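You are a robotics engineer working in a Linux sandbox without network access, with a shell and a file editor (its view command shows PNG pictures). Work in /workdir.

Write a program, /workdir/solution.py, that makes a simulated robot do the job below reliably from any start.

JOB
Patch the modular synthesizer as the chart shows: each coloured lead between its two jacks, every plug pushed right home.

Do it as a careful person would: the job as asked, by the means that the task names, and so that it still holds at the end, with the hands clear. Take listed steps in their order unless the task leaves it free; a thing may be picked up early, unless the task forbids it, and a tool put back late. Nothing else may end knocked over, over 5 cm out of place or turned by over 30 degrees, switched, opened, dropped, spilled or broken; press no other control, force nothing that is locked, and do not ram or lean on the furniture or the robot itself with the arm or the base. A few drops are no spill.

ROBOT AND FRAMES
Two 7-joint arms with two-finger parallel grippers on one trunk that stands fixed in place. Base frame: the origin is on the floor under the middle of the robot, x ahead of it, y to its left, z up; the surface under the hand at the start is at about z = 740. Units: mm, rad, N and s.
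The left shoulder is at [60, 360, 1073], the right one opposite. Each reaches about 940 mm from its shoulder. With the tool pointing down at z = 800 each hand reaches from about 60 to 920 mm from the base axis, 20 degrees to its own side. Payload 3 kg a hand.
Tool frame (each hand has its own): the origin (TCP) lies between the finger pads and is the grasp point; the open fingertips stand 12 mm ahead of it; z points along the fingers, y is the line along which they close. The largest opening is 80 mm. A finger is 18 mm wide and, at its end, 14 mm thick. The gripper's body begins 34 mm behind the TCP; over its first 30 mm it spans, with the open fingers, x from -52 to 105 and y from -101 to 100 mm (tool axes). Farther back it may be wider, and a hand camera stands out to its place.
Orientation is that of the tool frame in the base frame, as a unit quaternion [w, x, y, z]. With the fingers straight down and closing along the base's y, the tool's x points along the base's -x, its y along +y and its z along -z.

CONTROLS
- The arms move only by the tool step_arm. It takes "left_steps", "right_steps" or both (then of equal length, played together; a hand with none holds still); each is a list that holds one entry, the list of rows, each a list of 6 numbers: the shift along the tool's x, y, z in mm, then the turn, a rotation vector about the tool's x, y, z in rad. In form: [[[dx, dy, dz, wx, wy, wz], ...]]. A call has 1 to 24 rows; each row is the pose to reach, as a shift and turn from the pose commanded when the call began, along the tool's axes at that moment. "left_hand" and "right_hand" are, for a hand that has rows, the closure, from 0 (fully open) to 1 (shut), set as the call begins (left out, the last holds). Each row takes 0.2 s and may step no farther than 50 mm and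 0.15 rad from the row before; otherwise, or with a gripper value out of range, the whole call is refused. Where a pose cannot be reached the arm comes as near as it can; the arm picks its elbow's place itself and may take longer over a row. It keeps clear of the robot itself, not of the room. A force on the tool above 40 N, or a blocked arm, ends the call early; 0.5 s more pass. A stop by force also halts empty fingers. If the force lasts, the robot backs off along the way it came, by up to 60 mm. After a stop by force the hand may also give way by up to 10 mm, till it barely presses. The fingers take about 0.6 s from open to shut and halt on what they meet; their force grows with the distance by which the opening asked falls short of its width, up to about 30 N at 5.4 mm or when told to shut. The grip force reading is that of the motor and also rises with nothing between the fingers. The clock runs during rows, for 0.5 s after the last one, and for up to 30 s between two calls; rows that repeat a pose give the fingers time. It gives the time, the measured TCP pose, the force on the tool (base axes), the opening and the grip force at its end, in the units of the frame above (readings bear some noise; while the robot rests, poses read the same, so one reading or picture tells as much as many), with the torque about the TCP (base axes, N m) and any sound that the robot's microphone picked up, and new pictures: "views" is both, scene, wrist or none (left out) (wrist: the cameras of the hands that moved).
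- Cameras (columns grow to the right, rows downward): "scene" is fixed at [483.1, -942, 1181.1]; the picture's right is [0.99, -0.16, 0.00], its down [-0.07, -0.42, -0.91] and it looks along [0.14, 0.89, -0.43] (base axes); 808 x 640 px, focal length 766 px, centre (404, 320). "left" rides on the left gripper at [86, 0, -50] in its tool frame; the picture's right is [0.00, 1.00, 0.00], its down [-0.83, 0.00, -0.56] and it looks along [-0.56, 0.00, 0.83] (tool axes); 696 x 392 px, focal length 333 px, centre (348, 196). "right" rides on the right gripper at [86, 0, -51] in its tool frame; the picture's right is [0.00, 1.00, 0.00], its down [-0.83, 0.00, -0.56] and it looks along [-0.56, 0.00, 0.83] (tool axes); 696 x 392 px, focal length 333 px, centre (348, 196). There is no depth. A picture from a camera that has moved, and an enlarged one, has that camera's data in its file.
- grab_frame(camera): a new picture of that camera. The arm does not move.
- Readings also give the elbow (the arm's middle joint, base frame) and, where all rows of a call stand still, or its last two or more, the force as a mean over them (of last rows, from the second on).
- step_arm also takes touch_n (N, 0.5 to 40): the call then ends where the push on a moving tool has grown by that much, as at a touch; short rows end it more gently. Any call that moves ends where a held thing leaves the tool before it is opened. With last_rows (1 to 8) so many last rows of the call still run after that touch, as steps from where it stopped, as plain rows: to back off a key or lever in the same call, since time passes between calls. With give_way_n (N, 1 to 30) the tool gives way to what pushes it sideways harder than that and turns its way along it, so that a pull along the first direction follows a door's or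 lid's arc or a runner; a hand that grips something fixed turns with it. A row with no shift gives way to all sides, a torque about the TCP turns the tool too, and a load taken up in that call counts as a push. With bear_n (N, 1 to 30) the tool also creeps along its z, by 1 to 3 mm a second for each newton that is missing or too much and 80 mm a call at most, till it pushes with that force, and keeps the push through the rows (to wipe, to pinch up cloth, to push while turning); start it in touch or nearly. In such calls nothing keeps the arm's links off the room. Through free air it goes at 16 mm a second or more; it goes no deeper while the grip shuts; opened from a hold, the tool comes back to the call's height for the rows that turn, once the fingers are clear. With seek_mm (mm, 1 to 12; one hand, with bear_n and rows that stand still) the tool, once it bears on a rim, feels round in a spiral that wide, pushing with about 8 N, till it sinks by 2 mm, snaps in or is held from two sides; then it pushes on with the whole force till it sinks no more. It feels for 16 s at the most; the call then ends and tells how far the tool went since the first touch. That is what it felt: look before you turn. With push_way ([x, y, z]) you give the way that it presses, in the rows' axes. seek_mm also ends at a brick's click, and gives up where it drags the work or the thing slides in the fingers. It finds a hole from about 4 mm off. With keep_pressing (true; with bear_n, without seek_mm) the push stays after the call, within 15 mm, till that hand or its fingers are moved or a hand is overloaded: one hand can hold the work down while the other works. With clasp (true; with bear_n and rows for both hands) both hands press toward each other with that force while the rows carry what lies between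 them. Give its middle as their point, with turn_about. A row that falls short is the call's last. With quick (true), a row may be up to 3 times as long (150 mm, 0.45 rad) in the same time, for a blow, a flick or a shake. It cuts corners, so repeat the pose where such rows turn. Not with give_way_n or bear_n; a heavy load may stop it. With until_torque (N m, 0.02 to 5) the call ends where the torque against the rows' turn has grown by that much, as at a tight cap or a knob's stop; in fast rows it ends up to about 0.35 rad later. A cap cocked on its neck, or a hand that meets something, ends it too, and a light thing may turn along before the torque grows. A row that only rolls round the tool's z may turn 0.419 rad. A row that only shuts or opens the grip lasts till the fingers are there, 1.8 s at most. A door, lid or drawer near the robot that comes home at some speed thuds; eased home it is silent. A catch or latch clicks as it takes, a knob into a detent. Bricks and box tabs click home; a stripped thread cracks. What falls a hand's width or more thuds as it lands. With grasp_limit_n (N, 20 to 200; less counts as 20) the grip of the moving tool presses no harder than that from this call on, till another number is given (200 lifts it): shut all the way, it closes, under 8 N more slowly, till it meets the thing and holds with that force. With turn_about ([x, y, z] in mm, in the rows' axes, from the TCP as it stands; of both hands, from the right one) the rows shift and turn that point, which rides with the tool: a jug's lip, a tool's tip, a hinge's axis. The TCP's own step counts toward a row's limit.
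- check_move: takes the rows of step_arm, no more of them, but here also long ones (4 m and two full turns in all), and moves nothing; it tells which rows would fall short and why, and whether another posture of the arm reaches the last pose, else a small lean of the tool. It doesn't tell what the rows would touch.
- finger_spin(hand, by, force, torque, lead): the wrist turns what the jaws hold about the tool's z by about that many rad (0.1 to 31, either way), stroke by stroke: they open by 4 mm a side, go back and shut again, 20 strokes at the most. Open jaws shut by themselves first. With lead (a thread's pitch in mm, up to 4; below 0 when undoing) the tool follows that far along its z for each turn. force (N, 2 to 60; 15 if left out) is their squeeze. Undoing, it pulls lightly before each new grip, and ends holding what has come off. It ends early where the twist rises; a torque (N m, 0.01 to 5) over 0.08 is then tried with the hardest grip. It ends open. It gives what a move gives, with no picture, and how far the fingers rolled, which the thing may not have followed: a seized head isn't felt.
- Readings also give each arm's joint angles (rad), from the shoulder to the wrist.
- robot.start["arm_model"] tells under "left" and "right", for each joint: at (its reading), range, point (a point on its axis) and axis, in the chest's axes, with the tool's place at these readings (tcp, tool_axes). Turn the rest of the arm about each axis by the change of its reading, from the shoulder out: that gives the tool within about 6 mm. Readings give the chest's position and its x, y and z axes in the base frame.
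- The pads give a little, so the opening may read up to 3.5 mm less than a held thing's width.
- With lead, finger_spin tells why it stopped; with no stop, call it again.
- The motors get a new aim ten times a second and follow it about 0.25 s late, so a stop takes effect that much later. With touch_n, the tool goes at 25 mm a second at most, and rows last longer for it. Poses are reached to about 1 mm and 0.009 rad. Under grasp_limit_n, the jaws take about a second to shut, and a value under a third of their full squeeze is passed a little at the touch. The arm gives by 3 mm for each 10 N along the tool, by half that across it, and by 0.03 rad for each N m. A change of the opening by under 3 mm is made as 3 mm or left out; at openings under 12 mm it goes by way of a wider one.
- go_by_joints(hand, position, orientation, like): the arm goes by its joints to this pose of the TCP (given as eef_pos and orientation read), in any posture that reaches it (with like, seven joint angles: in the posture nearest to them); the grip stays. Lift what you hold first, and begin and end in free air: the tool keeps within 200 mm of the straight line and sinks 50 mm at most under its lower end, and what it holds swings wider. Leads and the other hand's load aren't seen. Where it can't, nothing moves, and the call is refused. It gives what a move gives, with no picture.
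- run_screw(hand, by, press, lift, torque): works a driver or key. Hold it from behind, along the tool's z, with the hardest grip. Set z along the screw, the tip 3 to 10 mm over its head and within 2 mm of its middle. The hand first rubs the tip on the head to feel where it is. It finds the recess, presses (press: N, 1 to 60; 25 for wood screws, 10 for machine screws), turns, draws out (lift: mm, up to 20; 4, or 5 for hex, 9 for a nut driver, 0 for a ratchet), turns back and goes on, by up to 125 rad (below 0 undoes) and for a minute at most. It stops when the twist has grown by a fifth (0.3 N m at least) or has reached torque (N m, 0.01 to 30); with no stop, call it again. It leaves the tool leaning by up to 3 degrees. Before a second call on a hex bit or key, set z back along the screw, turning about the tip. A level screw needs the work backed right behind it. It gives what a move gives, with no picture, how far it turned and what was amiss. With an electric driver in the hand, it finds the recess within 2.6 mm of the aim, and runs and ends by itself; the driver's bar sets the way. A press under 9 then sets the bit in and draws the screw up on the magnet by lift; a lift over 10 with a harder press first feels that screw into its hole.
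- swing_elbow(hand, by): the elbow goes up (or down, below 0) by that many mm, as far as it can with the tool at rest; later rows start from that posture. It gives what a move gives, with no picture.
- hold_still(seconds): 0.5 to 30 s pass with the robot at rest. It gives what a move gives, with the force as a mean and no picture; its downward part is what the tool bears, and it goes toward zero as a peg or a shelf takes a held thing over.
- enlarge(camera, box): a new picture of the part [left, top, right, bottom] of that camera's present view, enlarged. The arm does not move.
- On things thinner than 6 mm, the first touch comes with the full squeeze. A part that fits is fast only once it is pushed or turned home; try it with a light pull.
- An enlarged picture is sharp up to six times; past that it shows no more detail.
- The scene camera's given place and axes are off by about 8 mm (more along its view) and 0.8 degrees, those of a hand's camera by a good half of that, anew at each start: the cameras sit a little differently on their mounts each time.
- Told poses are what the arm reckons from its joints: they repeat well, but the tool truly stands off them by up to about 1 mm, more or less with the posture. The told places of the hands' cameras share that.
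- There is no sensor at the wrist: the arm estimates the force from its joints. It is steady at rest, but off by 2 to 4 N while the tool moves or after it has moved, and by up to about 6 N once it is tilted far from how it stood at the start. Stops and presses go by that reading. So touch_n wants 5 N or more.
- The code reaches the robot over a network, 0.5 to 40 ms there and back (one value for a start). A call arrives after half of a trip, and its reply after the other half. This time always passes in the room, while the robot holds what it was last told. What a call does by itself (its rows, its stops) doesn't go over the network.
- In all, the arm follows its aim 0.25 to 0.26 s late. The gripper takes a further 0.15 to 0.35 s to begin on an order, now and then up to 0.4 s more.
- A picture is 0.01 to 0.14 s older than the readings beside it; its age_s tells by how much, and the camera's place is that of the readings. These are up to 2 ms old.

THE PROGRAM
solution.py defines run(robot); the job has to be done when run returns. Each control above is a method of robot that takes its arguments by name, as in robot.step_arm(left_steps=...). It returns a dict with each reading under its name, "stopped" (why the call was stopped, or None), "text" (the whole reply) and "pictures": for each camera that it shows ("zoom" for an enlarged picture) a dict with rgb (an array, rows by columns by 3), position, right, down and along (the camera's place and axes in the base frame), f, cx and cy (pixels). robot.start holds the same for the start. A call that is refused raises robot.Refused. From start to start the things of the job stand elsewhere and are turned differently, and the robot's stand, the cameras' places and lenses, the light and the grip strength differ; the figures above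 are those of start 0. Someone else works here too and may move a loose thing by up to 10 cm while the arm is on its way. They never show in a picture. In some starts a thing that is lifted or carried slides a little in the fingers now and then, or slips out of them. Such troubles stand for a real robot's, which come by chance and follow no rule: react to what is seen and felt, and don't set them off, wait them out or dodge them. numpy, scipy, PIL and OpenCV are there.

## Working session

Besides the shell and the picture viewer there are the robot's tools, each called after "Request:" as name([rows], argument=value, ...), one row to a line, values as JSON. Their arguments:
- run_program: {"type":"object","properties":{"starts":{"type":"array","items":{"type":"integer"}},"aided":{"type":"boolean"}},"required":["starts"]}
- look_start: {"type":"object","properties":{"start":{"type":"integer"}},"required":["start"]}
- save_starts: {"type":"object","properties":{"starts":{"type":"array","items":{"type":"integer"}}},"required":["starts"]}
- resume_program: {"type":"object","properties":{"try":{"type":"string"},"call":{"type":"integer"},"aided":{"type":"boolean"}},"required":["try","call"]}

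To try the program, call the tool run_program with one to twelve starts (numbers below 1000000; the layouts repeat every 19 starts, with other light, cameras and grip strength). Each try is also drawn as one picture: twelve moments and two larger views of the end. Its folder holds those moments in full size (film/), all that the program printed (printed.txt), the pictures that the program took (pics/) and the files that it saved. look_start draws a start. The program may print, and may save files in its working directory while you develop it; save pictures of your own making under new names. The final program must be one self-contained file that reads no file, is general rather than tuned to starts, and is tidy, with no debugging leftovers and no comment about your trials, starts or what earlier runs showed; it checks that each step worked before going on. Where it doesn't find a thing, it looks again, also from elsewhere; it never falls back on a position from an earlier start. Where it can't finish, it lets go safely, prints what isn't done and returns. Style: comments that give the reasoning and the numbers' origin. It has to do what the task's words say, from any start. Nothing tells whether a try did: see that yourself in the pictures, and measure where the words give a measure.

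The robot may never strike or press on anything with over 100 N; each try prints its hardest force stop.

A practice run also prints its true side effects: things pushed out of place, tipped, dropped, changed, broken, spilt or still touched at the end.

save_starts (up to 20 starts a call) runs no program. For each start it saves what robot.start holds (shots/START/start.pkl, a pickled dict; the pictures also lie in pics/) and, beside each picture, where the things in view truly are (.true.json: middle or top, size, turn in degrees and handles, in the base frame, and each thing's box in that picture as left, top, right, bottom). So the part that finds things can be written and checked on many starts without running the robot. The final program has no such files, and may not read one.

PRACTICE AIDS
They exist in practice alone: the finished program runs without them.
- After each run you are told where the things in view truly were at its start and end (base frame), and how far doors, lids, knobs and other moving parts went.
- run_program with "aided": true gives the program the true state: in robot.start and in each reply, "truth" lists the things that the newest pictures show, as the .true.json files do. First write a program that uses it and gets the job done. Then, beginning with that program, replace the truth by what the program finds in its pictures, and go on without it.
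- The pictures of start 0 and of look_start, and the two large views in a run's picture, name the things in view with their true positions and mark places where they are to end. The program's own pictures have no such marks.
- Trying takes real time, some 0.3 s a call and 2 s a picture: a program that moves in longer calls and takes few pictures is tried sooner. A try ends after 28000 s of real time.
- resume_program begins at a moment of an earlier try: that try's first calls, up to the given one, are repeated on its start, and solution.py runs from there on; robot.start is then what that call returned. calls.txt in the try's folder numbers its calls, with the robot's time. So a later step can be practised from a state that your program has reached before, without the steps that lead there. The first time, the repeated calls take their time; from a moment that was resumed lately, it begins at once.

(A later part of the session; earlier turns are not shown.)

```bash
cd /workdir; for s in 0 2; do echo "#### $s"; grep "== round\|ROUND\|TROUBLE\|insert \|check " runs/013_start$s/log.txt | cut -c1-220; done
```

```text
#### 0
== round 1 after call 25, real 41 s, cpu 7 s, seated []
ROUND purple anchor None jack 11 ('left', array([494.6, 127.2, 745.8]), 166, 0, True) pinned True
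TROUBLE the purple plug does not sit right in the left hand | ['4.24 times; it has an f, cx and cy of its own']
== round 2 after call 54, real 163 s, cpu 13 s, seated []
ROUND purple anchor None jack 8 ('right', array([433.5, -95.1, 745.8]), -145, 0, True) pinned False
    c84 t=148.5 insert L p=[551.1 -62.6 902.2] F=[ 3.   0.2 -0.9] op=10.4 q=[ 0.2  0.5  0.6  1.9 -0.6  0.8 -2.1] ey=273   
    c85 t=150.2 insert L p=[551.7 -59.9 849. ] F=[ 2.9 -2.2  0.9] op=10.4 q=[ 0.2  0.6  0.5  1.9 -0.6  0.7 -2. ] ey=264   
    v031 left insert f=706
    c87 t=152.2 insert L p=[552.4 -62.1 833.2] F=[ 2.1 -0.6  0.5] op=10.4 q=[ 0.3  0.7  0.5  1.9 -0.6  0.7 -2. ] ey=259   
    c88 t=156.4 insert L p=[552.9 -61.5 817. ] F=[1.9 0.6 0.9] op=10.7 q=[ 0.3  0.7  0.5  1.9 -0.7  0.6 -2. ] ey=255 {'bear_n': 20.0, 'seek_mm': 4} ['the left tool went since the first touch: [-0.2, -0.1, -6.1]', 'heard:
    v032 left insert f=940
    insert purple 8 snap True proud 0.78 off [1.  0.2 0.8] match 1.0
    c90 t=158.1 insert L p=[552.9 -61.5 817. ] F=[ 2.3 -0.5 -0.4] op=18.7 q=[ 0.3  0.7  0.5  1.9 -0.7  0.6 -2. ] ey=255 {'left_hand': 0.76}  
    c91 t=160.5 insert L p=[553.3 -61.9 986.1] F=[ 1.9  0.  -0.7] op=18.5 q=[ 0.1  0.4  0.6  1.9 -0.4  0.9 -2.1] ey=284   
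== round 3 after call 92, real 324 s, cpu 19 s, seated [8]
ROUND purple anchor 8 jack 11 ('right', array([414.7, -74.8, 745.8]), 137, 15, True) pinned True
    c119 t=210.0 insert L p=[ 576.6 -123.4  901.2] F=[ 0.3 -1.3  2.3] op=10.1 q=[0.6 0.7 0.1 1.6 0.2 0.9 1.7] ey=200   
    c120 t=211.7 insert L p=[ 577.  -123.3  848.3] F=[-0.3 -0.2  1.1] op=10.1 q=[0.6 0.7 0.1 1.6 0.2 0.8 1.6] ey=190   
    v039 left insert f=705
    c122 t=213.5 insert L p=[ 575.9 -124.6  834.2] F=[ 3.1 -1.2  0.6] op=10.1 q=[0.6 0.8 0.1 1.6 0.2 0.8 1.6] ey=187   
    c123 t=216.9 insert L p=[ 575.9 -124.6  820. ] F=[ 2.4 -0.4  2.6] op=10.1 q=[0.6 0.8 0.1 1.6 0.2 0.8 1.6] ey=183 {'bear_n': 20.0, 'seek_mm': 4} ['the left tool went since the first touch: [0.1, -0.1, -5.4]'] stopped 
    v040 left insert f=959
    insert purple 11 snap False proud 2.43 off [0.3 0.4 2.4] match 1.0
    c125 t=218.6 insert L p=[ 575.9 -124.7  820.1] F=[2.1 0.1 2.9] op=19.0 q=[0.6 0.8 0.1 1.6 0.2 0.8 1.6] ey=183 {'left_hand': 0.76}  
    c130 t=228.5 insert L p=[ 577.3 -124.7  988.4] F=[1.4 0.2 1. ] op=19.0 q=[ 0.8  0.6 -0.   1.5  0.   1.1  1.8] ey=193   
TROUBLE the left hand fell short of its goal | ['time_s: 228.5', "left joints allow a turn about the tool's z of: [5.76, -0.349]"]
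== round 4 after call 135, real 482 s, cpu 23 s, seated [8, 11]
ROUND blue anchor None jack 15 ('left', array([465.1, 327.9, 745.8]), 146, 0, True) pinned False
    c165 t=296.4 insert R p=[ 615.  -219.4  901.6] F=[ 1.5  0.  -0.6] op=10.4 q=[ 0.1  0.3  0.1  2.2 -0.2  0.5 -2.8] ey=-332   
    c166 t=298.1 insert R p=[ 614.7 -218.8  847.9] F=[ 0.2 -0.1 -0.8] op=10.4 q=[ 0.1  0.4  0.1  2.2 -0.2  0.4 -2.7] ey=-327   
    v047 right insert f=681
    c168 t=299.9 insert R p=[ 613.6 -219.2  834. ] F=[1.1 0.3 0. ] op=10.4 q=[ 0.1  0.4  0.1  2.2 -0.2  0.4 -2.7] ey=-326   
    c169 t=304.2 insert R p=[ 613.8 -219.2  816.7] F=[ 0.3 -1.8 -0.3] op=10.4 q=[ 0.1  0.5  0.1  2.2 -0.3  0.3 -2.7] ey=-324 {'bear_n': 20.0, 'seek_mm': 4} ['the right tool went since the first touch: [-0.1, 0.0, -6.1]',
    v048 right insert f=901
    insert blue 15 snap True proud -0.16 off [ 0.4  0.3 -0.2] match 1.0
    c171 t=305.8 insert R p=[ 613.8 -219.2  816.7] F=[ 0.4 -1.5 -0.5] op=19.2 q=[ 0.1  0.5  0.1  2.2 -0.3  0.3 -2.7] ey=-324 {'right_hand': 0.76}  
    c172 t=308.1 insert R p=[ 614.2 -218.9  986.3] F=[ 0.6  0.7 -1.5] op=19.2 q=[ 0.   0.1  0.2  2.2 -0.1  0.7 -2.8] ey=-337   
== round 5 after call 173, real 623 s, cpu 29 s, seated [8, 11, 15]
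ROUND blue anchor 15 jack 12 ('right', array([ 403. , -206.7,  745.8]), 163, 0, True) pinned True
    c200 t=358.2 insert L p=[ 557.3 -119.4  928.2] F=[ 1.1 -2.3  2.6] op=10.4 q=[0.4 0.5 0.3 1.8 0.3 0.7 0.3] ey=242   
    c201 t=361.9 insert L p=[ 588.9 -156.6  904.4] F=[ 4.1 -0.6  1.2] op=10.4 q=[ 0.6  0.8  0.3  1.3 -0.3  1.1 -0.8] ey=184   
    c202 t=363.6 insert L p=[ 589.  -156.6  850.6] F=[1.6 0.6 1.1] op=10.4 q=[ 0.6  0.9  0.3  1.3 -0.4  1.  -0.8] ey=177   
    v055 left insert f=703
    c204 t=365.5 insert L p=[ 588.  -157.2  835.7] F=[1.8 0.2 3.2] op=10.4 q=[ 0.6  0.9  0.3  1.3 -0.4  1.  -0.8] ey=175   
    c205 t=375.8 insert L p=[ 587.4 -157.2  821.7] F=[3.2 2.8 2.7] op=10.4 q=[ 0.6  0.9  0.3  1.3 -0.4  1.  -0.8] ey=171 {'bear_n': 20.0, 'seek_mm': 4} ['the left tool went since the first touch: [-0.9, -0.2, -6.2]'] sto
    v056 left insert f=963
    insert blue 12 snap False proud 3.97 off [0.6 0.  4. ] match 1.0
    c207 t=377.5 insert L p=[ 587.4 -157.2  821.7] F=[3.  2.1 1.4] op=19.5 q=[ 0.6  0.9  0.3  1.3 -0.4  1.  -0.8] ey=171 {'left_hand': 0.76}  
    c212 t=387.5 insert L p=[ 589.4 -156.4  988.9] F=[ 2.3 -0.8 -0.2] op=19.0 q=[ 0.5  0.7  0.4  1.3 -0.3  1.2 -0.8] ey=202   
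TROUBLE the left hand fell short of its goal | ['time_s: 387.5', "left joints allow a turn about the tool's z of: [2.967, -3.142]"]
== round 6 after call 217, real 817 s, cpu 32 s, seated [8, 11, 12, 15]
ROUND red anchor None jack 5 ('right', array([ 594.4, -493.5,  745.8]), -163, 0, True) pinned False
    c247 t=454.8 insert L p=[513.1  33.3 901.8] F=[2.7 0.5 0.8] op=10.4 q=[ 0.2  0.3  0.4  2.3 -0.4  0.5 -2.2] ey=293   
    c248 t=456.6 insert L p=[512.8  33.8 847.7] F=[ 1.2 -0.7  1.4] op=10.4 q=[ 0.3  0.4  0.3  2.3 -0.5  0.4 -2.1] ey=283   
    v063 left insert f=699
    c250 t=458.3 insert L p=[513.9  33.5 833.5] F=[2.8 0.9 1. ] op=10.4 q=[ 0.3  0.4  0.3  2.2 -0.5  0.4 -2.1] ey=279   
    c251 t=462.1 insert L p=[515.   33.5 816.2] F=[2.6 0.5 1. ] op=10.4 q=[ 0.3  0.5  0.3  2.2 -0.6  0.4 -2.1] ey=273 {'bear_n': 20.0, 'seek_mm': 4} ['the left tool went since the first touch: [0.1, -0.3, -8.5]', 'heard:
    v064 left insert f=932
    insert red 5 snap True proud 0.13 off [ 0.8 -0.1  0.1] match 0.94
    c253 t=463.7 insert L p=[514.9  33.5 816.2] F=[ 2.9  0.7 -0.5] op=19.2 q=[ 0.3  0.5  0.3  2.2 -0.6  0.4 -2.1] ey=273 {'left_hand': 0.76}  
    c254 t=466.1 insert L p=[514.9  33.3 985.8] F=[ 1.9  0.8 -0.4] op=19.2 q=[ 0.2  0.1  0.5  2.2 -0.2  0.7 -2.4] ey=305   
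== round 7 after call 255, real 958 s, cpu 37 s, seated [5, 8, 11, 12, 15]
ROUND red anchor 5 jack 10 ('right', array([301.2,  -0.5, 745.8]), -162, 0, True) pinned True
    c288 t=521.9 insert L p=[ 610.8 -110.4  902.1] F=[ 1.4 -0.4  1. ] op=10.4 q=[0.6 0.7 0.1 1.5 0.1 0.9 1.6] ey=203   
    c289 t=523.7 insert L p=[ 611.1 -109.5  849.5] F=[ 1.7 -0.8  2.4] op=10.4 q=[0.6 0.8 0.1 1.5 0.1 0.8 1.7] ey=198   
    v075 left insert f=706
    c291 t=525.5 insert L p=[ 609.7 -110.8  833.8] F=[0.3 0.6 3.3] op=10.4 q=[0.6 0.8 0.1 1.5 0.1 0.8 1.7] ey=195   
    c292 t=529.4 insert L p=[ 609.6 -111.4  819.2] F=[3.  0.1 1.8] op=10.4 q=[0.6 0.9 0.1 1.5 0.1 0.8 1.7] ey=192 {'bear_n': 20.0, 'seek_mm': 4} ['the left tool went since the first touch: [0.1, 0.1, -8.2]'] stopped in r
    v076 left insert f=947
    insert red 10 snap False proud 9.02 off [0.2 0.2 9. ] match 0.7
    c294 t=531.1 insert L p=[ 609.3 -112.1  840.4] F=[1.5 0.  1.2] op=10.4 q=[0.6 0.8 0.1 1.5 0.1 0.8 1.7] ey=195   
    v077 left insert f=663
    c296 t=532.9 insert L p=[ 609.2 -111.4  828.5] F=[ 1.3 -0.3  3.1] op=10.4 q=[0.6 0.8 0.1 1.5 0.1 0.8 1.7] ey=194   
    c297 t=536.8 insert L p=[ 609.8 -111.5  816.9] F=[2.7 1.3 2.3] op=10.4 q=[0.6 0.9 0.1 1.4 0.1 0.8 1.6] ey=192 {'bear_n': 20.0, 'seek_mm': 5} ['the left tool went since the first touch: [0.7, -0.3, -10.0]', 'heard: sn
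    v078 left insert f=927
    insert red 10 snap True proud 6.87 off [0.8 0.1 6.9] match 0.67
    c299 t=538.4 insert L p=[ 610.3 -111.8  817. ] F=[ 2.4 -0.4  2.8] op=19.2 q=[0.6 0.9 0.1 1.4 0.1 0.8 1.6] ey=192 {'left_hand': 0.76}  
    c304 t=548.4 insert L p=[ 610.6 -111.9  993.2] F=[2.2 0.4 0.2] op=19.0 q=[ 0.7  0.6  0.   1.4 -0.   1.2  1.8] ey=197   
TROUBLE the left hand fell short of its goal | ['time_s: 548.4', "left joints allow a turn about the tool's z of: [5.76, -0.349]"]
== round 8 after call 309, real 1228 s, cpu 44 s, seated [5, 8, 10, 11, 12, 15]
ROUND orange anchor None jack 7 ('right', array([ 489.4, -372.7,  745.8]), 164, 0, True) pinned False
    c339 t=616.2 insert L p=[571.7 -16.  900.9] F=[ 0.9 -1.   1.5] op=10.4 q=[ 0.2  0.5  0.5  2.  -0.5  0.7 -2.1] ey=284   
    c340 t=617.9 insert L p=[571.3 -16.4 848.3] F=[ 0.7 -1.8 -0.3] op=10.4 q=[ 0.2  0.6  0.4  2.  -0.6  0.6 -2.1] ey=274   
    v085 left insert f=703
    c342 t=619.9 insert L p=[571.9 -15.6 832.1] F=[ 2.  -0.7  1.1] op=10.4 q=[ 0.2  0.6  0.4  2.  -0.6  0.6 -2.1] ey=271   
    c343 t=624.3 insert L p=[572.6 -16.9 815.1] F=[ 3.6 -0.5 -0.3] op=10.4 q=[ 0.3  0.6  0.4  1.9 -0.7  0.5 -2. ] ey=266 {'bear_n': 20.0, 'seek_mm': 4} ['the left tool went since the first touch: [0.0, -0.1, -5.7]', 'hea
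    v086 left insert f=920
    insert orange 7 snap True proud 0.18 off [0.8 0.2 0.2] match 1.0
    c345 t=626.0 insert L p=[572.6 -16.9 815.3] F=[ 2.7 -0.2 -0.1] op=19.2 q=[ 0.3  0.6  0.4  1.9 -0.7  0.5 -2. ] ey=266 {'left_hand': 0.76}  
    c346 t=628.3 insert L p=[572.3 -16.5 985.4] F=[2.7 0.2 0.5] op=19.2 q=[ 0.1  0.3  0.6  1.9 -0.4  0.8 -2.2] ey=295   
== round 9 after call 347, real 1424 s, cpu 50 s, seated [5, 7, 8, 10, 11, 12, 15]
ROUND orange anchor 7 jack 13 ('right', array([362.2, -66.4, 745.8]), -127, 0, True) pinned True
TROUBLE the orange plug does not sit right in the right hand | ['4.30 times; it has an f, cx and cy of its own']
== round 10 after call 377, real 1529 s, cpu 53 s, seated [5, 7, 8, 10, 11, 12, 15]
ROUND orange anchor 7 jack 13 ('right', array([ 384.3, -100.1,  745.8]), -167, 0, True) pinned True
    c403 t=725.1 insert L p=[ 635.7 -171.5  904.6] F=[ 0.5 -0.9  0.5] op=10.4 q=[0.6 0.9 0.1 1.2 0.4 0.9 1.7] ey=186   
    c404 t=726.8 insert L p=[ 636.2 -172.8  849.1] F=[0.5 0.6 3.8] op=10.4 q=[0.6 1.  0.1 1.2 0.4 0.9 1.7] ey=179   
    v099 left insert f=722
    c406 t=728.7 insert L p=[ 634.1 -173.9  834.1] F=[ 2.5 -2.5  2.4] op=10.4 q=[0.6 1.  0.1 1.2 0.4 0.9 1.7] ey=177   
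    c407 t=732.6 insert L p=[ 634.5 -174.5  817.4] F=[ 1.  -1.6  2. ] op=10.4 q=[0.6 1.  0.1 1.2 0.4 0.8 1.6] ey=175 {'bear_n': 20.0, 'seek_mm': 4} ['the left tool went since the first touch: [0.0, 0.3, -7.2]', 'heard: s
    v100 left insert f=947
    insert orange 13 snap True proud 0.32 off [-0.  -0.   0.3] match 1.0
    c409 t=734.5 insert L p=[ 634.4 -174.5  817.5] F=[ 1.5 -1.3  1.6] op=19.5 q=[0.6 1.  0.1 1.2 0.4 0.8 1.6] ey=175 {'left_hand': 0.76}  
    c410 t=736.9 insert L p=[ 634.3 -174.7  987.1] F=[ 0.2 -1.4  1.4] op=19.5 q=[0.6 0.8 0.1 1.2 0.3 1.1 1.7] ey=194   
== round 11 after call 411, real 1728 s, cpu 58 s, seated [5, 7, 8, 10, 11, 12, 13, 15]
ROUND green anchor None jack 1 ('right', array([ 516.5, -208.7,  745.8]), 162, 30, True) pinned True
TROUBLE the green lead is not where it was | ['taken']
== round 12 after call 423, real 1755 s, cpu 61 s, seated [5, 7, 8, 10, 11, 12, 13, 15]
ROUND green anchor None jack 1 ('right', array([ 516.8, -208.5,  745.8]), 161, 30, True) pinned True
TROUBLE the green lead is not where it was | ['taken']
== round 13 after call 435, real 1781 s, cpu 64 s, seated [5, 7, 8, 10, 11, 12, 13, 15]
ROUND yellow anchor None jack None ('left', array([619.8, 245.8, 742.4]), 1, 30, False) pinned True
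== round 14 after call 457, real 1884 s, cpu 67 s, seated [5, 7, 8, 10, 11, 12, 13, 15]
ROUND yellow anchor None jack None ('left', array([360.6, 189.6, 742.4]), 153, 0, False) pinned False
== round 15 after call 479, real 1964 s, cpu 71 s, seated [5, 7, 8, 10, 11, 12, 13, 15]
ROUND yellow anchor None jack 3 ('left', array([376. , 216.8, 745.8]), 0, 0, True) pinned False
    c513 t=925.4 insert R p=[533.2  79.2 901.9] F=[ 0.4  0.5 -1.4] op=10.1 q=[ 0.2  0.6  0.6  1.9 -0.6  0.8 -2. ] ey=-271   
    c514 t=927.1 insert R p=[534.1  78.8 848.7] F=[ 1.2  0.4 -0.7] op=10.1 q=[ 0.2  0.6  0.6  1.9 -0.7  0.7 -1.9] ey=-261   
    v125 right insert f=684
    c516 t=929.0 insert R p=[534.2  79.4 833.8] F=[ 0.7 -2.8 -2. ] op=10.1 q=[ 0.2  0.7  0.5  1.9 -0.7  0.7 -1.9] ey=-257   
    c517 t=932.7 insert R p=[534.6  79.  817.7] F=[ 1.7  2.  -0.5] op=10.1 q=[ 0.3  0.7  0.5  1.9 -0.8  0.6 -1.9] ey=-252 {'bear_n': 20.0, 'seek_mm': 4} ['the right tool went since the first touch: [-0.4, 0.0, -9.4]', 'h
    v126 right insert f=908
    insert yellow 3 snap True proud 0.11 off [0.7 0.1 0.1] match 0.95
    c519 t=934.4 insert R p=[534.6  79.  817.7] F=[ 1.5  1.5 -0.7] op=19.0 q=[ 0.3  0.7  0.5  1.9 -0.8  0.6 -1.9] ey=-252 {'right_hand': 0.76}  
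    c520 t=936.8 insert R p=[533.9  79.3 987.1] F=[ 0.9 -1.1 -2.3] op=19.0 q=[ 0.1  0.4  0.7  1.9 -0.5  0.9 -2.1] ey=-283   
== round 16 after call 521, real 2172 s, cpu 77 s, seated [3, 5, 7, 8, 10, 11, 12, 13, 15]
ROUND yellow anchor 3 jack 2 ('left', array([343.4,  57.8, 745.8]), -142, 0, True) pinned True
TROUBLE stopped in row 21 (left hand): the arm was blocked (forearm on something outside); the commanded pose is now the measured one | ['time_s: 965.2', "left joints allow a turn about the tool's z of: [4.014, -4.363]",
== round 17 after call 543, real 2272 s, cpu 80 s, seated [3, 5, 7, 8, 10, 11, 12, 13, 15]
ROUND yellow anchor 3 jack 2 ('left', array([354.4,   1.5, 745.8]), -176, 0, True) pinned False
TROUBLE stopped in row 16 (left hand): the arm was blocked (forearm on something outside); the commanded pose is now the measured one | ['time_s: 1000.7', "left joints allow a turn about the tool's z of: [3.84, -4.363]",
== round 18 after call 564, real 2359 s, cpu 82 s, seated [3, 5, 7, 8, 10, 11, 12, 13, 15]
ROUND yellow anchor 3 jack 2 ('left', array([355.2,   7.1, 745.8]), 169, 0, True) pinned False
TROUBLE stopped in row 14 (left hand): the arm was blocked (forearm on something outside); the commanded pose is now the measured one | ['time_s: 1034.7', "left joints allow a turn about the tool's z of: [3.84, -4.538]",
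== round 19 after call 585, real 2438 s, cpu 83 s, seated [3, 5, 7, 8, 10, 11, 12, 13, 15]
ROUND yellow anchor 3 jack 2 ('left', array([356.1,   8.7, 745.8]), 163, 0, True) pinned False
TROUBLE stopped in row 14 (left hand): the arm was blocked (forearm on something outside); the commanded pose is now the measured one | ['time_s: 1068.8', "left joints allow a turn about the tool's z of: [3.84, -4.538]",
== round 20 after call 606, real 2519 s, cpu 85 s, seated [3, 5, 7, 8, 10, 11, 12, 13, 15]
ROUND yellow anchor 3 jack 2 ('left', array([361.2,  12.6, 745.8]), 161, 0, True) pinned False
TROUBLE stopped in row 14 (left hand): the arm was blocked (forearm on something outside); the commanded pose is now the measured one | ['time_s: 1103.4', "left joints allow a turn about the tool's z of: [3.84, -4.538]",
== round 21 after call 627, real 2600 s, cpu 87 s, seated [3, 5, 7, 8, 10, 11, 12, 13, 15]
< truncated lines 143-350 >
...went since the first touch: [-0.1, -0.1, -6.2]', '
    v102 left insert f=853
    insert blue 12 snap True proud -0.88 off [-0.  -0.2 -0.9] match 1.0
    c457 t=776.5 insert L p=[ 676.9 -125.8  815.9] F=[-1.6  1.1  2.7] op=19.0 q=[ 0.5  1.2  0.3  0.9 -0.6  1.1 -1.4] ey=176 {'left_hand': 0.76}  
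    c458 t=778.8 insert L p=[ 677.6 -125.8  985.7] F=[ 0.5 -1.  -0.8] op=19.0 q=[ 0.5  1.   0.4  0.8 -0.5  1.4 -1.4] ey=179   
== round 17 after call 459, real 1491 s, cpu 54 s, seated [1, 8, 11, 12, 15]
ROUND red anchor None jack 5 ('right', array([ 641.8, -458. ,  746. ]), 177, 0, True) pinned False
    c489 t=842.7 insert L p=[681.5  80.1 902.9] F=[-1.4 -0.2  1. ] op=10.2 q=[ 0.1  0.6  0.3  1.8 -0.4  0.7 -2.3] ey=302   
    c490 t=844.4 insert L p=[681.1  78.5 848.9] F=[-0.2  1.  -0.1] op=10.2 q=[ 0.2  0.7  0.3  1.8 -0.5  0.6 -2.2] ey=294   
    v109 left insert f=663
    c492 t=846.1 insert L p=[680.5  79.  833.8] F=[-0.3 -0.7  0. ] op=10.2 q=[ 0.2  0.7  0.3  1.8 -0.5  0.6 -2.2] ey=292   
    c493 t=849.5 insert L p=[681.1  78.  818.8] F=[-1.4 -0.6  0.5] op=10.2 q=[ 0.2  0.7  0.3  1.8 -0.5  0.6 -2.2] ey=289 {'bear_n': 20.0, 'seek_mm': 4} ['the left tool went since the first touch: [0.3, 0.0, -7.0]'] stopp
    v110 left insert f=882
    insert red 5 snap False proud 2.77 off [ 0.5 -0.1  2.8] match 1.0
    c495 t=851.0 insert L p=[681.5  77.9 819.6] F=[ 0.1 -0.2 -0.5] op=19.4 q=[ 0.2  0.7  0.3  1.8 -0.5  0.6 -2.2] ey=289 {'left_hand': 0.76}  
    c500 t=861.0 insert L p=[683.4  79.3 984.9] F=[-0.3 -1.3 -2. ] op=19.0 q=[ 0.   0.5  0.5  1.6 -0.3  1.1 -2.4] ey=314   
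TROUBLE the left hand fell short of its goal | ['time_s: 861.0', "left joints allow a turn about the tool's z of: [1.571, -4.712]", 'hardest press of base, trunk or arm so far: 37 N', 'stops so far: 11']
== round 18 after call 505, real 1697 s, cpu 59 s, seated [1, 5, 8, 11, 12, 15]
ROUND red anchor 5 jack 10 ('right', array([476.5,  16.8, 746. ]), -156, 0, True) pinned True
    c531 t=913.7 insert L p=[715.2 -90.5 902.1] F=[-1.6  0.6 -0.5] op=9.9 q=[0.6 1.  0.  0.9 0.2 1.2 1.7] ey=194   
    c532 t=915.4 insert L p=[715.4 -90.5 849.2] F=[ 0.2 -0.4  0.3] op=9.9 q=[0.6 1.1 0.  0.9 0.1 1.1 1.7] ey=190   
    v117 left insert f=665
    c534 t=917.1 insert L p=[714.5 -93.2 835.5] F=[-1.5  0.2 -0.4] op=9.9 q=[0.6 1.1 0.  0.9 0.2 1.1 1.7] ey=188   
    c535 t=920.5 insert L p=[714.  -92.1 817.7] F=[0.3 0.3 2.5] op=9.9 q=[0.6 1.2 0.  0.9 0.2 1.1 1.7] ey=187 {'bear_n': 20.0, 'seek_mm': 4} ['the left tool went since the first touch: [-0.4, 0.9, -12.8]', 'heard: snap']
    v118 left insert f=871
    insert red 10 snap True proud -0.51 off [ 0.  -0.2 -0.5] match 1.0
    c537 t=922.2 insert L p=[715.1 -92.5 817. ] F=[0.6 0.5 0.6] op=19.0 q=[0.6 1.2 0.  0.9 0.2 1.1 1.7] ey=187 {'left_hand': 0.76}  
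    c538 t=924.5 insert L p=[714.2 -92.4 987.3] F=[-0.8 -0.4 -1. ] op=19.0 q=[0.6 1.  0.  0.8 0.1 1.3 1.8] ey=196   
== round 19 after call 539, real 1880 s, cpu 63 s, seated [1, 5, 8, 10, 11, 12, 15]
ROUND yellow anchor None jack 3 ('left', array([565.5, 399.3, 746. ]), 89, 0, True) pinned False
TROUBLE the fingers closed to 0.0 mm, which is not the yellow lead | ['time_s: 943.9', "left joints allow a turn about the tool's z of: [2.618, -4.538]", 'hardest press of base, trunk or arm so far: 37 N', 'stops so far:
== round 20 after call 557, real 1925 s, cpu 66 s, seated [1, 5, 8, 10, 11, 12, 15]
ROUND yellow anchor None jack 3 ('left', array([580.5, 403.6, 746. ]), 100, 0, True) pinned False
TROUBLE the fingers closed to 0.0 mm, which is not the yellow lead | ['time_s: 970.1', "left joints allow a turn about the tool's z of: [2.967, -4.363]", 'hardest press of base, trunk or arm so far: 37 N', 'stops so far:
== round 21 after call 575, real 1967 s, cpu 68 s, seated [1, 5, 8, 10, 11, 12, 15]
ROUND orange anchor None jack 7 ('right', array([ 505.6, -350.6,  746. ]), -153, 0, True) pinned False
TROUBLE the fingers closed to 0.0 mm, which is not the orange lead | ['time_s: 994.3', "right joints allow a turn about the tool's z of: [3.316, -4.014]", 'hardest press of base, trunk or arm so far: 37 N', 'stops so far
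== round 22 after call 593, real 2008 s, cpu 71 s, seated [1, 5, 8, 10, 11, 12, 15]
ROUND orange anchor None jack 7 ('right', array([ 493. , -337.3,  746. ]), -142, 0, True) pinned False
TROUBLE the fingers closed to 0.0 mm, which is not the orange lead | ['time_s: 1019.2', "right joints allow a turn about the tool's z of: [3.491, -3.84]", 'hardest press of base, trunk or arm so far: 37 N', 'stops so far
== round 23 after call 611, real 2048 s, cpu 73 s, seated [1, 5, 8, 10, 11, 12, 15]
ROUND orange anchor None jack None ('right', array([ 515.8, -343.2,  745.9]), -152, 0, True) pinned False
TROUBLE the fingers closed to 0.0 mm, which is not the orange lead | ['time_s: 1043.4', "right joints allow a turn about the tool's z of: [3.316, -4.014]", 'hardest press of base, trunk or arm so far: 37 N', 'stops so fa
== round 24 after call 629, real 2089 s, cpu 75 s, seated [1, 5, 8, 10, 11, 12, 15]
ROUND yellow anchor None jack None ('left', array([566. , 385.4, 746.4]), 89, 0, True) pinned False
TROUBLE the fingers closed to 0.0 mm, which is not the yellow lead | ['time_s: 1071.4', "left joints allow a turn about the tool's z of: [2.793, -4.538]", 'hardest press of base, trunk or arm so far: 37 N', 'stops so far
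== round 25 after call 650, real 2135 s, cpu 80 s, seated [1, 5, 8, 10, 11, 12, 15]
ROUND yellow anchor None jack 3 ('left', array([566.5, 399.8, 746. ]), 89, 0, True) pinned False
TROUBLE the fingers closed to 0.0 mm, which is not the yellow lead | ['time_s: 1101.4', "left joints allow a turn about the tool's z of: [2.793, -4.538]", 'hardest press of base, trunk or arm so far: 37 N', 'stops so far
== round 26 after call 671, real 2184 s, cpu 86 s, seated [1, 5, 8, 10, 11, 12, 15]
ROUND orange anchor None jack 7 ('right', array([ 504.3, -349.7,  746. ]), -152, 0, True) pinned False
TROUBLE the fingers closed to 0.0 mm, which is not the orange lead | ['time_s: 1130.1', "right joints allow a turn about the tool's z of: [3.316, -4.014]", 'hardest press of base, trunk or arm so far: 37 N', 'stops so fa
== round 27 after call 692, real 2232 s, cpu 91 s, seated [1, 5, 8, 10, 11, 12, 15]
ROUND orange anchor None jack None ('right', array([ 514.1, -324.2,  742.6]), -139, 0, False) pinned False
TROUBLE the fingers closed to 0.0 mm, which is not the orange lead | ['time_s: 1157.2', "right joints allow a turn about the tool's z of: [3.491, -3.84]", 'hardest press of base, trunk or arm so far: 37 N', 'stops so far
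== round 28 after call 713, real 2277 s, cpu 94 s, seated [1, 5, 8, 10, 11, 12, 15]
ROUND yellow anchor None jack None ('left', array([565.3, 333.4, 742.6]), -92, 0, False) pinned False
== round 29 after call 734, real 2361 s, cpu 99 s, seated [1, 5, 8, 10, 11, 12, 15]
ROUND yellow anchor None jack 2 ('right', array([442.5,  23. , 746. ]), -70, 0, True) pinned False
    c766 t=1265.2 insert L p=[718.5 181.7 901.5] F=[-2.3 -0.1 -0.2] op=9.9 q=[ 0.1  0.5  0.2  1.8 -0.1  0.6 -3.2] ey=323   
    c767 t=1266.9 insert L p=[718.8 180.7 849. ] F=[-1.   0.4  0. ] op=9.9 q=[ 0.1  0.6  0.2  1.8 -0.2  0.5 -3.1] ey=320   
    v177 left insert f=663
    c769 t=1268.5 insert L p=[718.8 178.9 835. ] F=[-0.9 -0.5 -0.1] op=9.9 q=[ 0.1  0.7  0.2  1.8 -0.2  0.5 -3.1] ey=318   
    c770 t=1272.8 insert L p=[718.7 179.6 817.4] F=[-3.   0.5  2.2] op=9.9 q=[ 0.1  0.7  0.2  1.8 -0.2  0.5 -3.1] ey=319 {'bear_n': 20.0, 'seek_mm': 4} ['the left tool went since the first touch: [-0.4, 0.3, -5.8]', 'hea
    v178 left insert f=871
    insert yellow 2 snap True proud -0.03 off [ 0.7 -0.4 -0. ] match 1.0
    c772 t=1274.6 insert L p=[718.7 179.6 817.4] F=[-2.1 -0.2  0.6] op=19.0 q=[ 0.1  0.7  0.2  1.8 -0.2  0.5 -3.1] ey=319 {'left_hand': 0.76}  
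    c773 t=1277.0 insert L p=[718.1 179.1 986.8] F=[-1.   0.1 -1.3] op=19.0 q=[ 0.   0.4  0.3  1.8 -0.1  0.8 -3.2] ey=332   
== round 30 after call 774, real 2560 s, cpu 103 s, seated [1, 2, 5, 8, 10, 11, 12, 15]
ROUND yellow anchor 2 jack 3 ('left', array([550.4, 233.8, 746. ]), 117, 0, True) pinned True
    c805 t=1328.9 insert R p=[646.6 101.3 928.5] F=[-1.2 -0.6 -0.1] op=9.9 q=[ 0.6  0.6  0.   1.6  0.3  0.6 -0.2] ey=-211   
    c806 t=1333.2 insert R p=[716.4 112.4 900.7] F=[ 0.   1.  -0.2] op=9.9 q=[ 0.7  1.   0.   1.  -0.5  1.  -1.7] ey=-164   
    c807 t=1335.0 insert R p=[717.  114.2 847.2] F=[-1.2 -0.6 -1. ] op=9.9 q=[ 0.7  1.1  0.   1.  -0.5  1.  -1.7] ey=-159   
    v187 right insert f=705
    c809 t=1336.5 insert R p=[716.5 113.3 834. ] F=[-0.8 -0.4 -0.5] op=9.9 q=[ 0.7  1.1  0.   1.  -0.5  1.  -1.7] ey=-158   
    c810 t=1340.4 insert R p=[717.2 113.6 818.4] F=[0.1 0.5 2.1] op=9.9 q=[ 0.7  1.2  0.   0.9 -0.5  1.  -1.7] ey=-156 {'bear_n': 20.0, 'seek_mm': 4} ['the right tool went since the first touch: [-0.1, 0.8, -9.8]', 'hear
    v188 right insert f=947
    insert yellow 3 snap True proud 0.19 off [ 0.5 -0.2  0.2] match 0.94
    c812 t=1341.8 insert R p=[716.9 113.5 819.3] F=[-1.5  0.3  2.4] op=19.0 q=[ 0.7  1.2  0.   0.9 -0.5  1.  -1.7] ey=-156 {'right_hand': 0.76}  
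    c813 t=1344.1 insert R p=[716.9 114.  987.7] F=[-0.6  1.  -0.6] op=19.0 q=[ 0.7  0.9  0.1  0.9 -0.5  1.2 -1.8] ey=-166   
== round 31 after call 814, real 2792 s, cpu 107 s, seated [1, 2, 3, 5, 8, 10, 11, 12, 15]
ROUND orange anchor None jack None ('right', array([ 534.9, -305.7,  742.6]), -140, 0, False) pinned False
== round 32 after call 836, real 2873 s, cpu 110 s, seated [1, 2, 3, 5, 8, 10, 11, 12, 15]
ROUND orange anchor None jack 7 ('right', array([476.2,  -7.8, 746. ]), 115, 0, True) pinned False
    c866 t=1442.8 insert L p=[716.1  10.1 904.6] F=[-2.3  0.7 -0.1] op=9.9 q=[ 0.1  0.8  0.5  1.5 -0.5  0.9 -2.3] ey=284   
    c867 t=1444.5 insert L p=[715.9  10.2 850.5] F=[-1.   0.4  0.2] op=9.9 q=[ 0.2  0.9  0.4  1.5 -0.6  0.8 -2.3] ey=278   
    v201 left insert f=673
    c869 t=1446.1 insert L p=[715.7   9.7 835.3] F=[-0.7  0.8  0.8] op=9.9 q=[ 0.2  0.9  0.4  1.5 -0.6  0.8 -2.3] ey=276   
    c870 t=1449.6 insert L p=[715.4   9.6 817.6] F=[-1.5  0.5  1.1] op=9.9 q=[ 0.2  0.9  0.4  1.5 -0.6  0.7 -2.3] ey=274 {'bear_n': 20.0, 'seek_mm': 4} ['the left tool went since the first touch: [0.1, 0.0, -9.1]', 'hear
    v202 left insert f=871
    insert orange 7 snap True proud -0.7 off [ 0.1 -0.  -0.7] match 1.0
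    c872 t=1451.2 insert L p=[715.4   9.6 817.6] F=[-1.1  0.6  0.5] op=19.0 q=[ 0.2  0.9  0.4  1.5 -0.6  0.7 -2.3] ey=274 {'left_hand': 0.76}  
    c873 t=1453.5 insert L p=[715.7  10.  987.8] F=[-1.6 -0.4 -2.1] op=19.0 q=[ 0.1  0.7  0.5  1.4 -0.5  1.  -2.4] ey=289   
== round 33 after call 874, real 3085 s, cpu 112 s, seated [1, 2, 3, 5, 7, 8, 10, 11, 12, 15]
ROUND orange anchor 7 jack 13 ('left', array([514.9,  28.2, 746. ]), 143, 0, True) pinned True
TROUBLE stopped in row 12 (left hand): the arm was blocked (forearm on something outside); the commanded pose is now the measured one | ['time_s: 1480.0', "left joints allow a turn about the tool's z of: [3.142, -4.189]"
== round 34 after call 896, real 3197 s, cpu 115 s, seated [1, 2, 3, 5, 7, 8, 10, 11, 12, 15]
ROUND orange anchor 7 jack 13 ('left', array([515.2,  21.8, 746. ]), 143, 0, True) pinned True
TROUBLE stopped in row 13 (left hand): the arm was blocked (forearm on something outside); the commanded pose is now the measured one | ['time_s: 1514.8', "left joints allow a turn about the tool's z of: [3.316, -4.014]"
== round 35 after call 917, real 3293 s, cpu 118 s, seated [1, 2, 3, 5, 7, 8, 10, 11, 12, 15]
ROUND orange anchor 7 jack 13 ('left', array([513.6,  19.4, 746. ]), 136, 0, True) pinned True
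TROUBLE stopped in row 12 (left hand): the arm was blocked (forearm on something outside); the commanded pose is now the measured one | ['time_s: 1548.2', "left joints allow a turn about the tool's z of: [3.142, -4.014]"
== round 36 after call 938, real 3365 s, cpu 120 s, seated [1, 2, 3, 5, 7, 8, 10, 11, 12, 15]
ROUND orange anchor 7 jack 13 ('left', array([510.1,  18.7, 746. ]), 133, 0, True) pinned True
TROUBLE stopped in row 12 (left hand): the arm was blocked (forearm on something outside); the commanded pose is now the measured one | ['time_s: 1583.6', "left joints allow a turn about the tool's z of: [3.142, -4.189]"
== round 37 after call 959, real 3428 s, cpu 124 s, seated [1, 2, 3, 5, 7, 8, 10, 11, 12, 15]
ROUND orange anchor 7 jack 13 ('left', array([509.7,  14.8, 746. ]), 125, 0, True) pinned True
TROUBLE stopped in row 12 (left hand): the arm was blocked (forearm on something outside); the commanded pose is now the measured one | ['time_s: 1617.6', "left joints allow a turn about the tool's z of: [3.142, -4.014]"
    check 5 red 1.0 [ 0.2 -0.4  2.6] 1.0
    check 7 orange 1.0 [-0.4  0.3  0.1] 1.0
    check 2 yellow 1.0 [-0.3 -0.7  0.3] 1.0
    check 3 yellow 1.0 [ 0.1 -0.2  0.9] 1.0
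    check 1 green 1.0 [-0.  -0.5  0.5] 1.0
    check 8 purple 0.77 [-0.3  0.3  3.6] 0.77
    check 10 red 0.98 [-0.2 -0.2 -1.2] 1.0
    check 12 blue 1.0 [-0.1 -0.3 -1. ] 1.0
    check 15 blue 1.0 [ 0.1 -0.4 -1.2] 1.0
    check 11 purple 1.0 [-0.2 -0.3  3.7] 1.0
TROUBLE the left hand fell short of its goal | ['time_s: 1659.7', "left joints allow a turn about the tool's z of: [1.396, -5.236]", 'hardest press of base, trunk or arm so far: 37 N', 'stops so far: 16']
    check 5 red 1.0 [ 0.1 -0.2 -0.7] 1.0
    check 7 orange 1.0 [ 0.  -0.  -0.6] 1.0
    check 2 yellow 1.0 [-0.1 -0.3 -0.7] 1.0
    check 3 yellow 1.0 [ 0.1 -0.2 -0.6] 1.0
    check 1 green 0.96 [-0.  -0.4 -0.5] 1.0
    check 8 purple 0.75 [-0.  0.  3.] 0.77
    check 10 red 1.0 [ 0.1  0.1 -0.6] 1.0
    check 12 blue 1.0 [ 0.   0.1 -0.8] 1.0
    check 15 blue 0.98 [-0.   0.1 -1.4] 1.0
    check 11 purple 1.0 [0.  0.  4.1] 1.0
TROUBLE the right hand fell short of its goal | ['time_s: 1698.0', "right joints allow a turn about the tool's z of: [5.061, -1.047]", 'hardest press of base, trunk or arm so far: 37 N', 'stops so far: 16']
    check 5 red 1.0 [ 0.1 -0.1 -0.6] 1.0
    check 7 orange 1.0 [-0.1  0.  -0.8] 1.0
    check 2 yellow 1.0 [-0.2 -0.3 -0.9] 1.0
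    check 3 yellow 1.0 [ 0.  -0.2 -0.6] 1.0
    check 1 green 1.0 [-0.  -0.3 -0.6] 1.0
    check 8 purple 0.8 [-0.   0.  -0.5] 0.68
    check 10 red 1.0 [ 0.1  0.1 -0.5] 1.0
    check 12 blue 1.0 [ 0.   0.1 -0.8] 1.0
    check 15 blue 1.0 [-0.   0.  -1.3] 1.0
    check 11 purple 1.0 [0.  0.  4.2] 1.0
TROUBLE the right hand fell short of its goal | ['time_s: 1735.9', "right joints allow a turn about the tool's z of: [5.236, -1.047]", 'hardest press of base, trunk or arm so far: 37 N', 'stops so far: 16']
    check 5 red 1.0 [-0.1  0.3 -0.5] 1.0
    check 7 orange 1.0 [-0.4  0.3 -1. ] 1.0
    check 2 yellow 1.0 [-0.  -0.1  0.3] 1.0
    check 3 yellow 1.0 [-0.1  0.3 -0.2] 1.0
    check 1 green 1.0 [0.  0.1 0.1] 1.0
    check 8 purple 0.77 [-0.4  0.3 -0.3] 0.68
    check 10 red 1.0 [ 0.   0.1 -0.7] 1.0
    check 12 blue 1.0 [ 0.   0.  -0.8] 1.0
    check 15 blue 0.98 [-0.   0.  -1.3] 1.0
    check 11 purple 1.0 [0.  0.  0.1] 1.0
```

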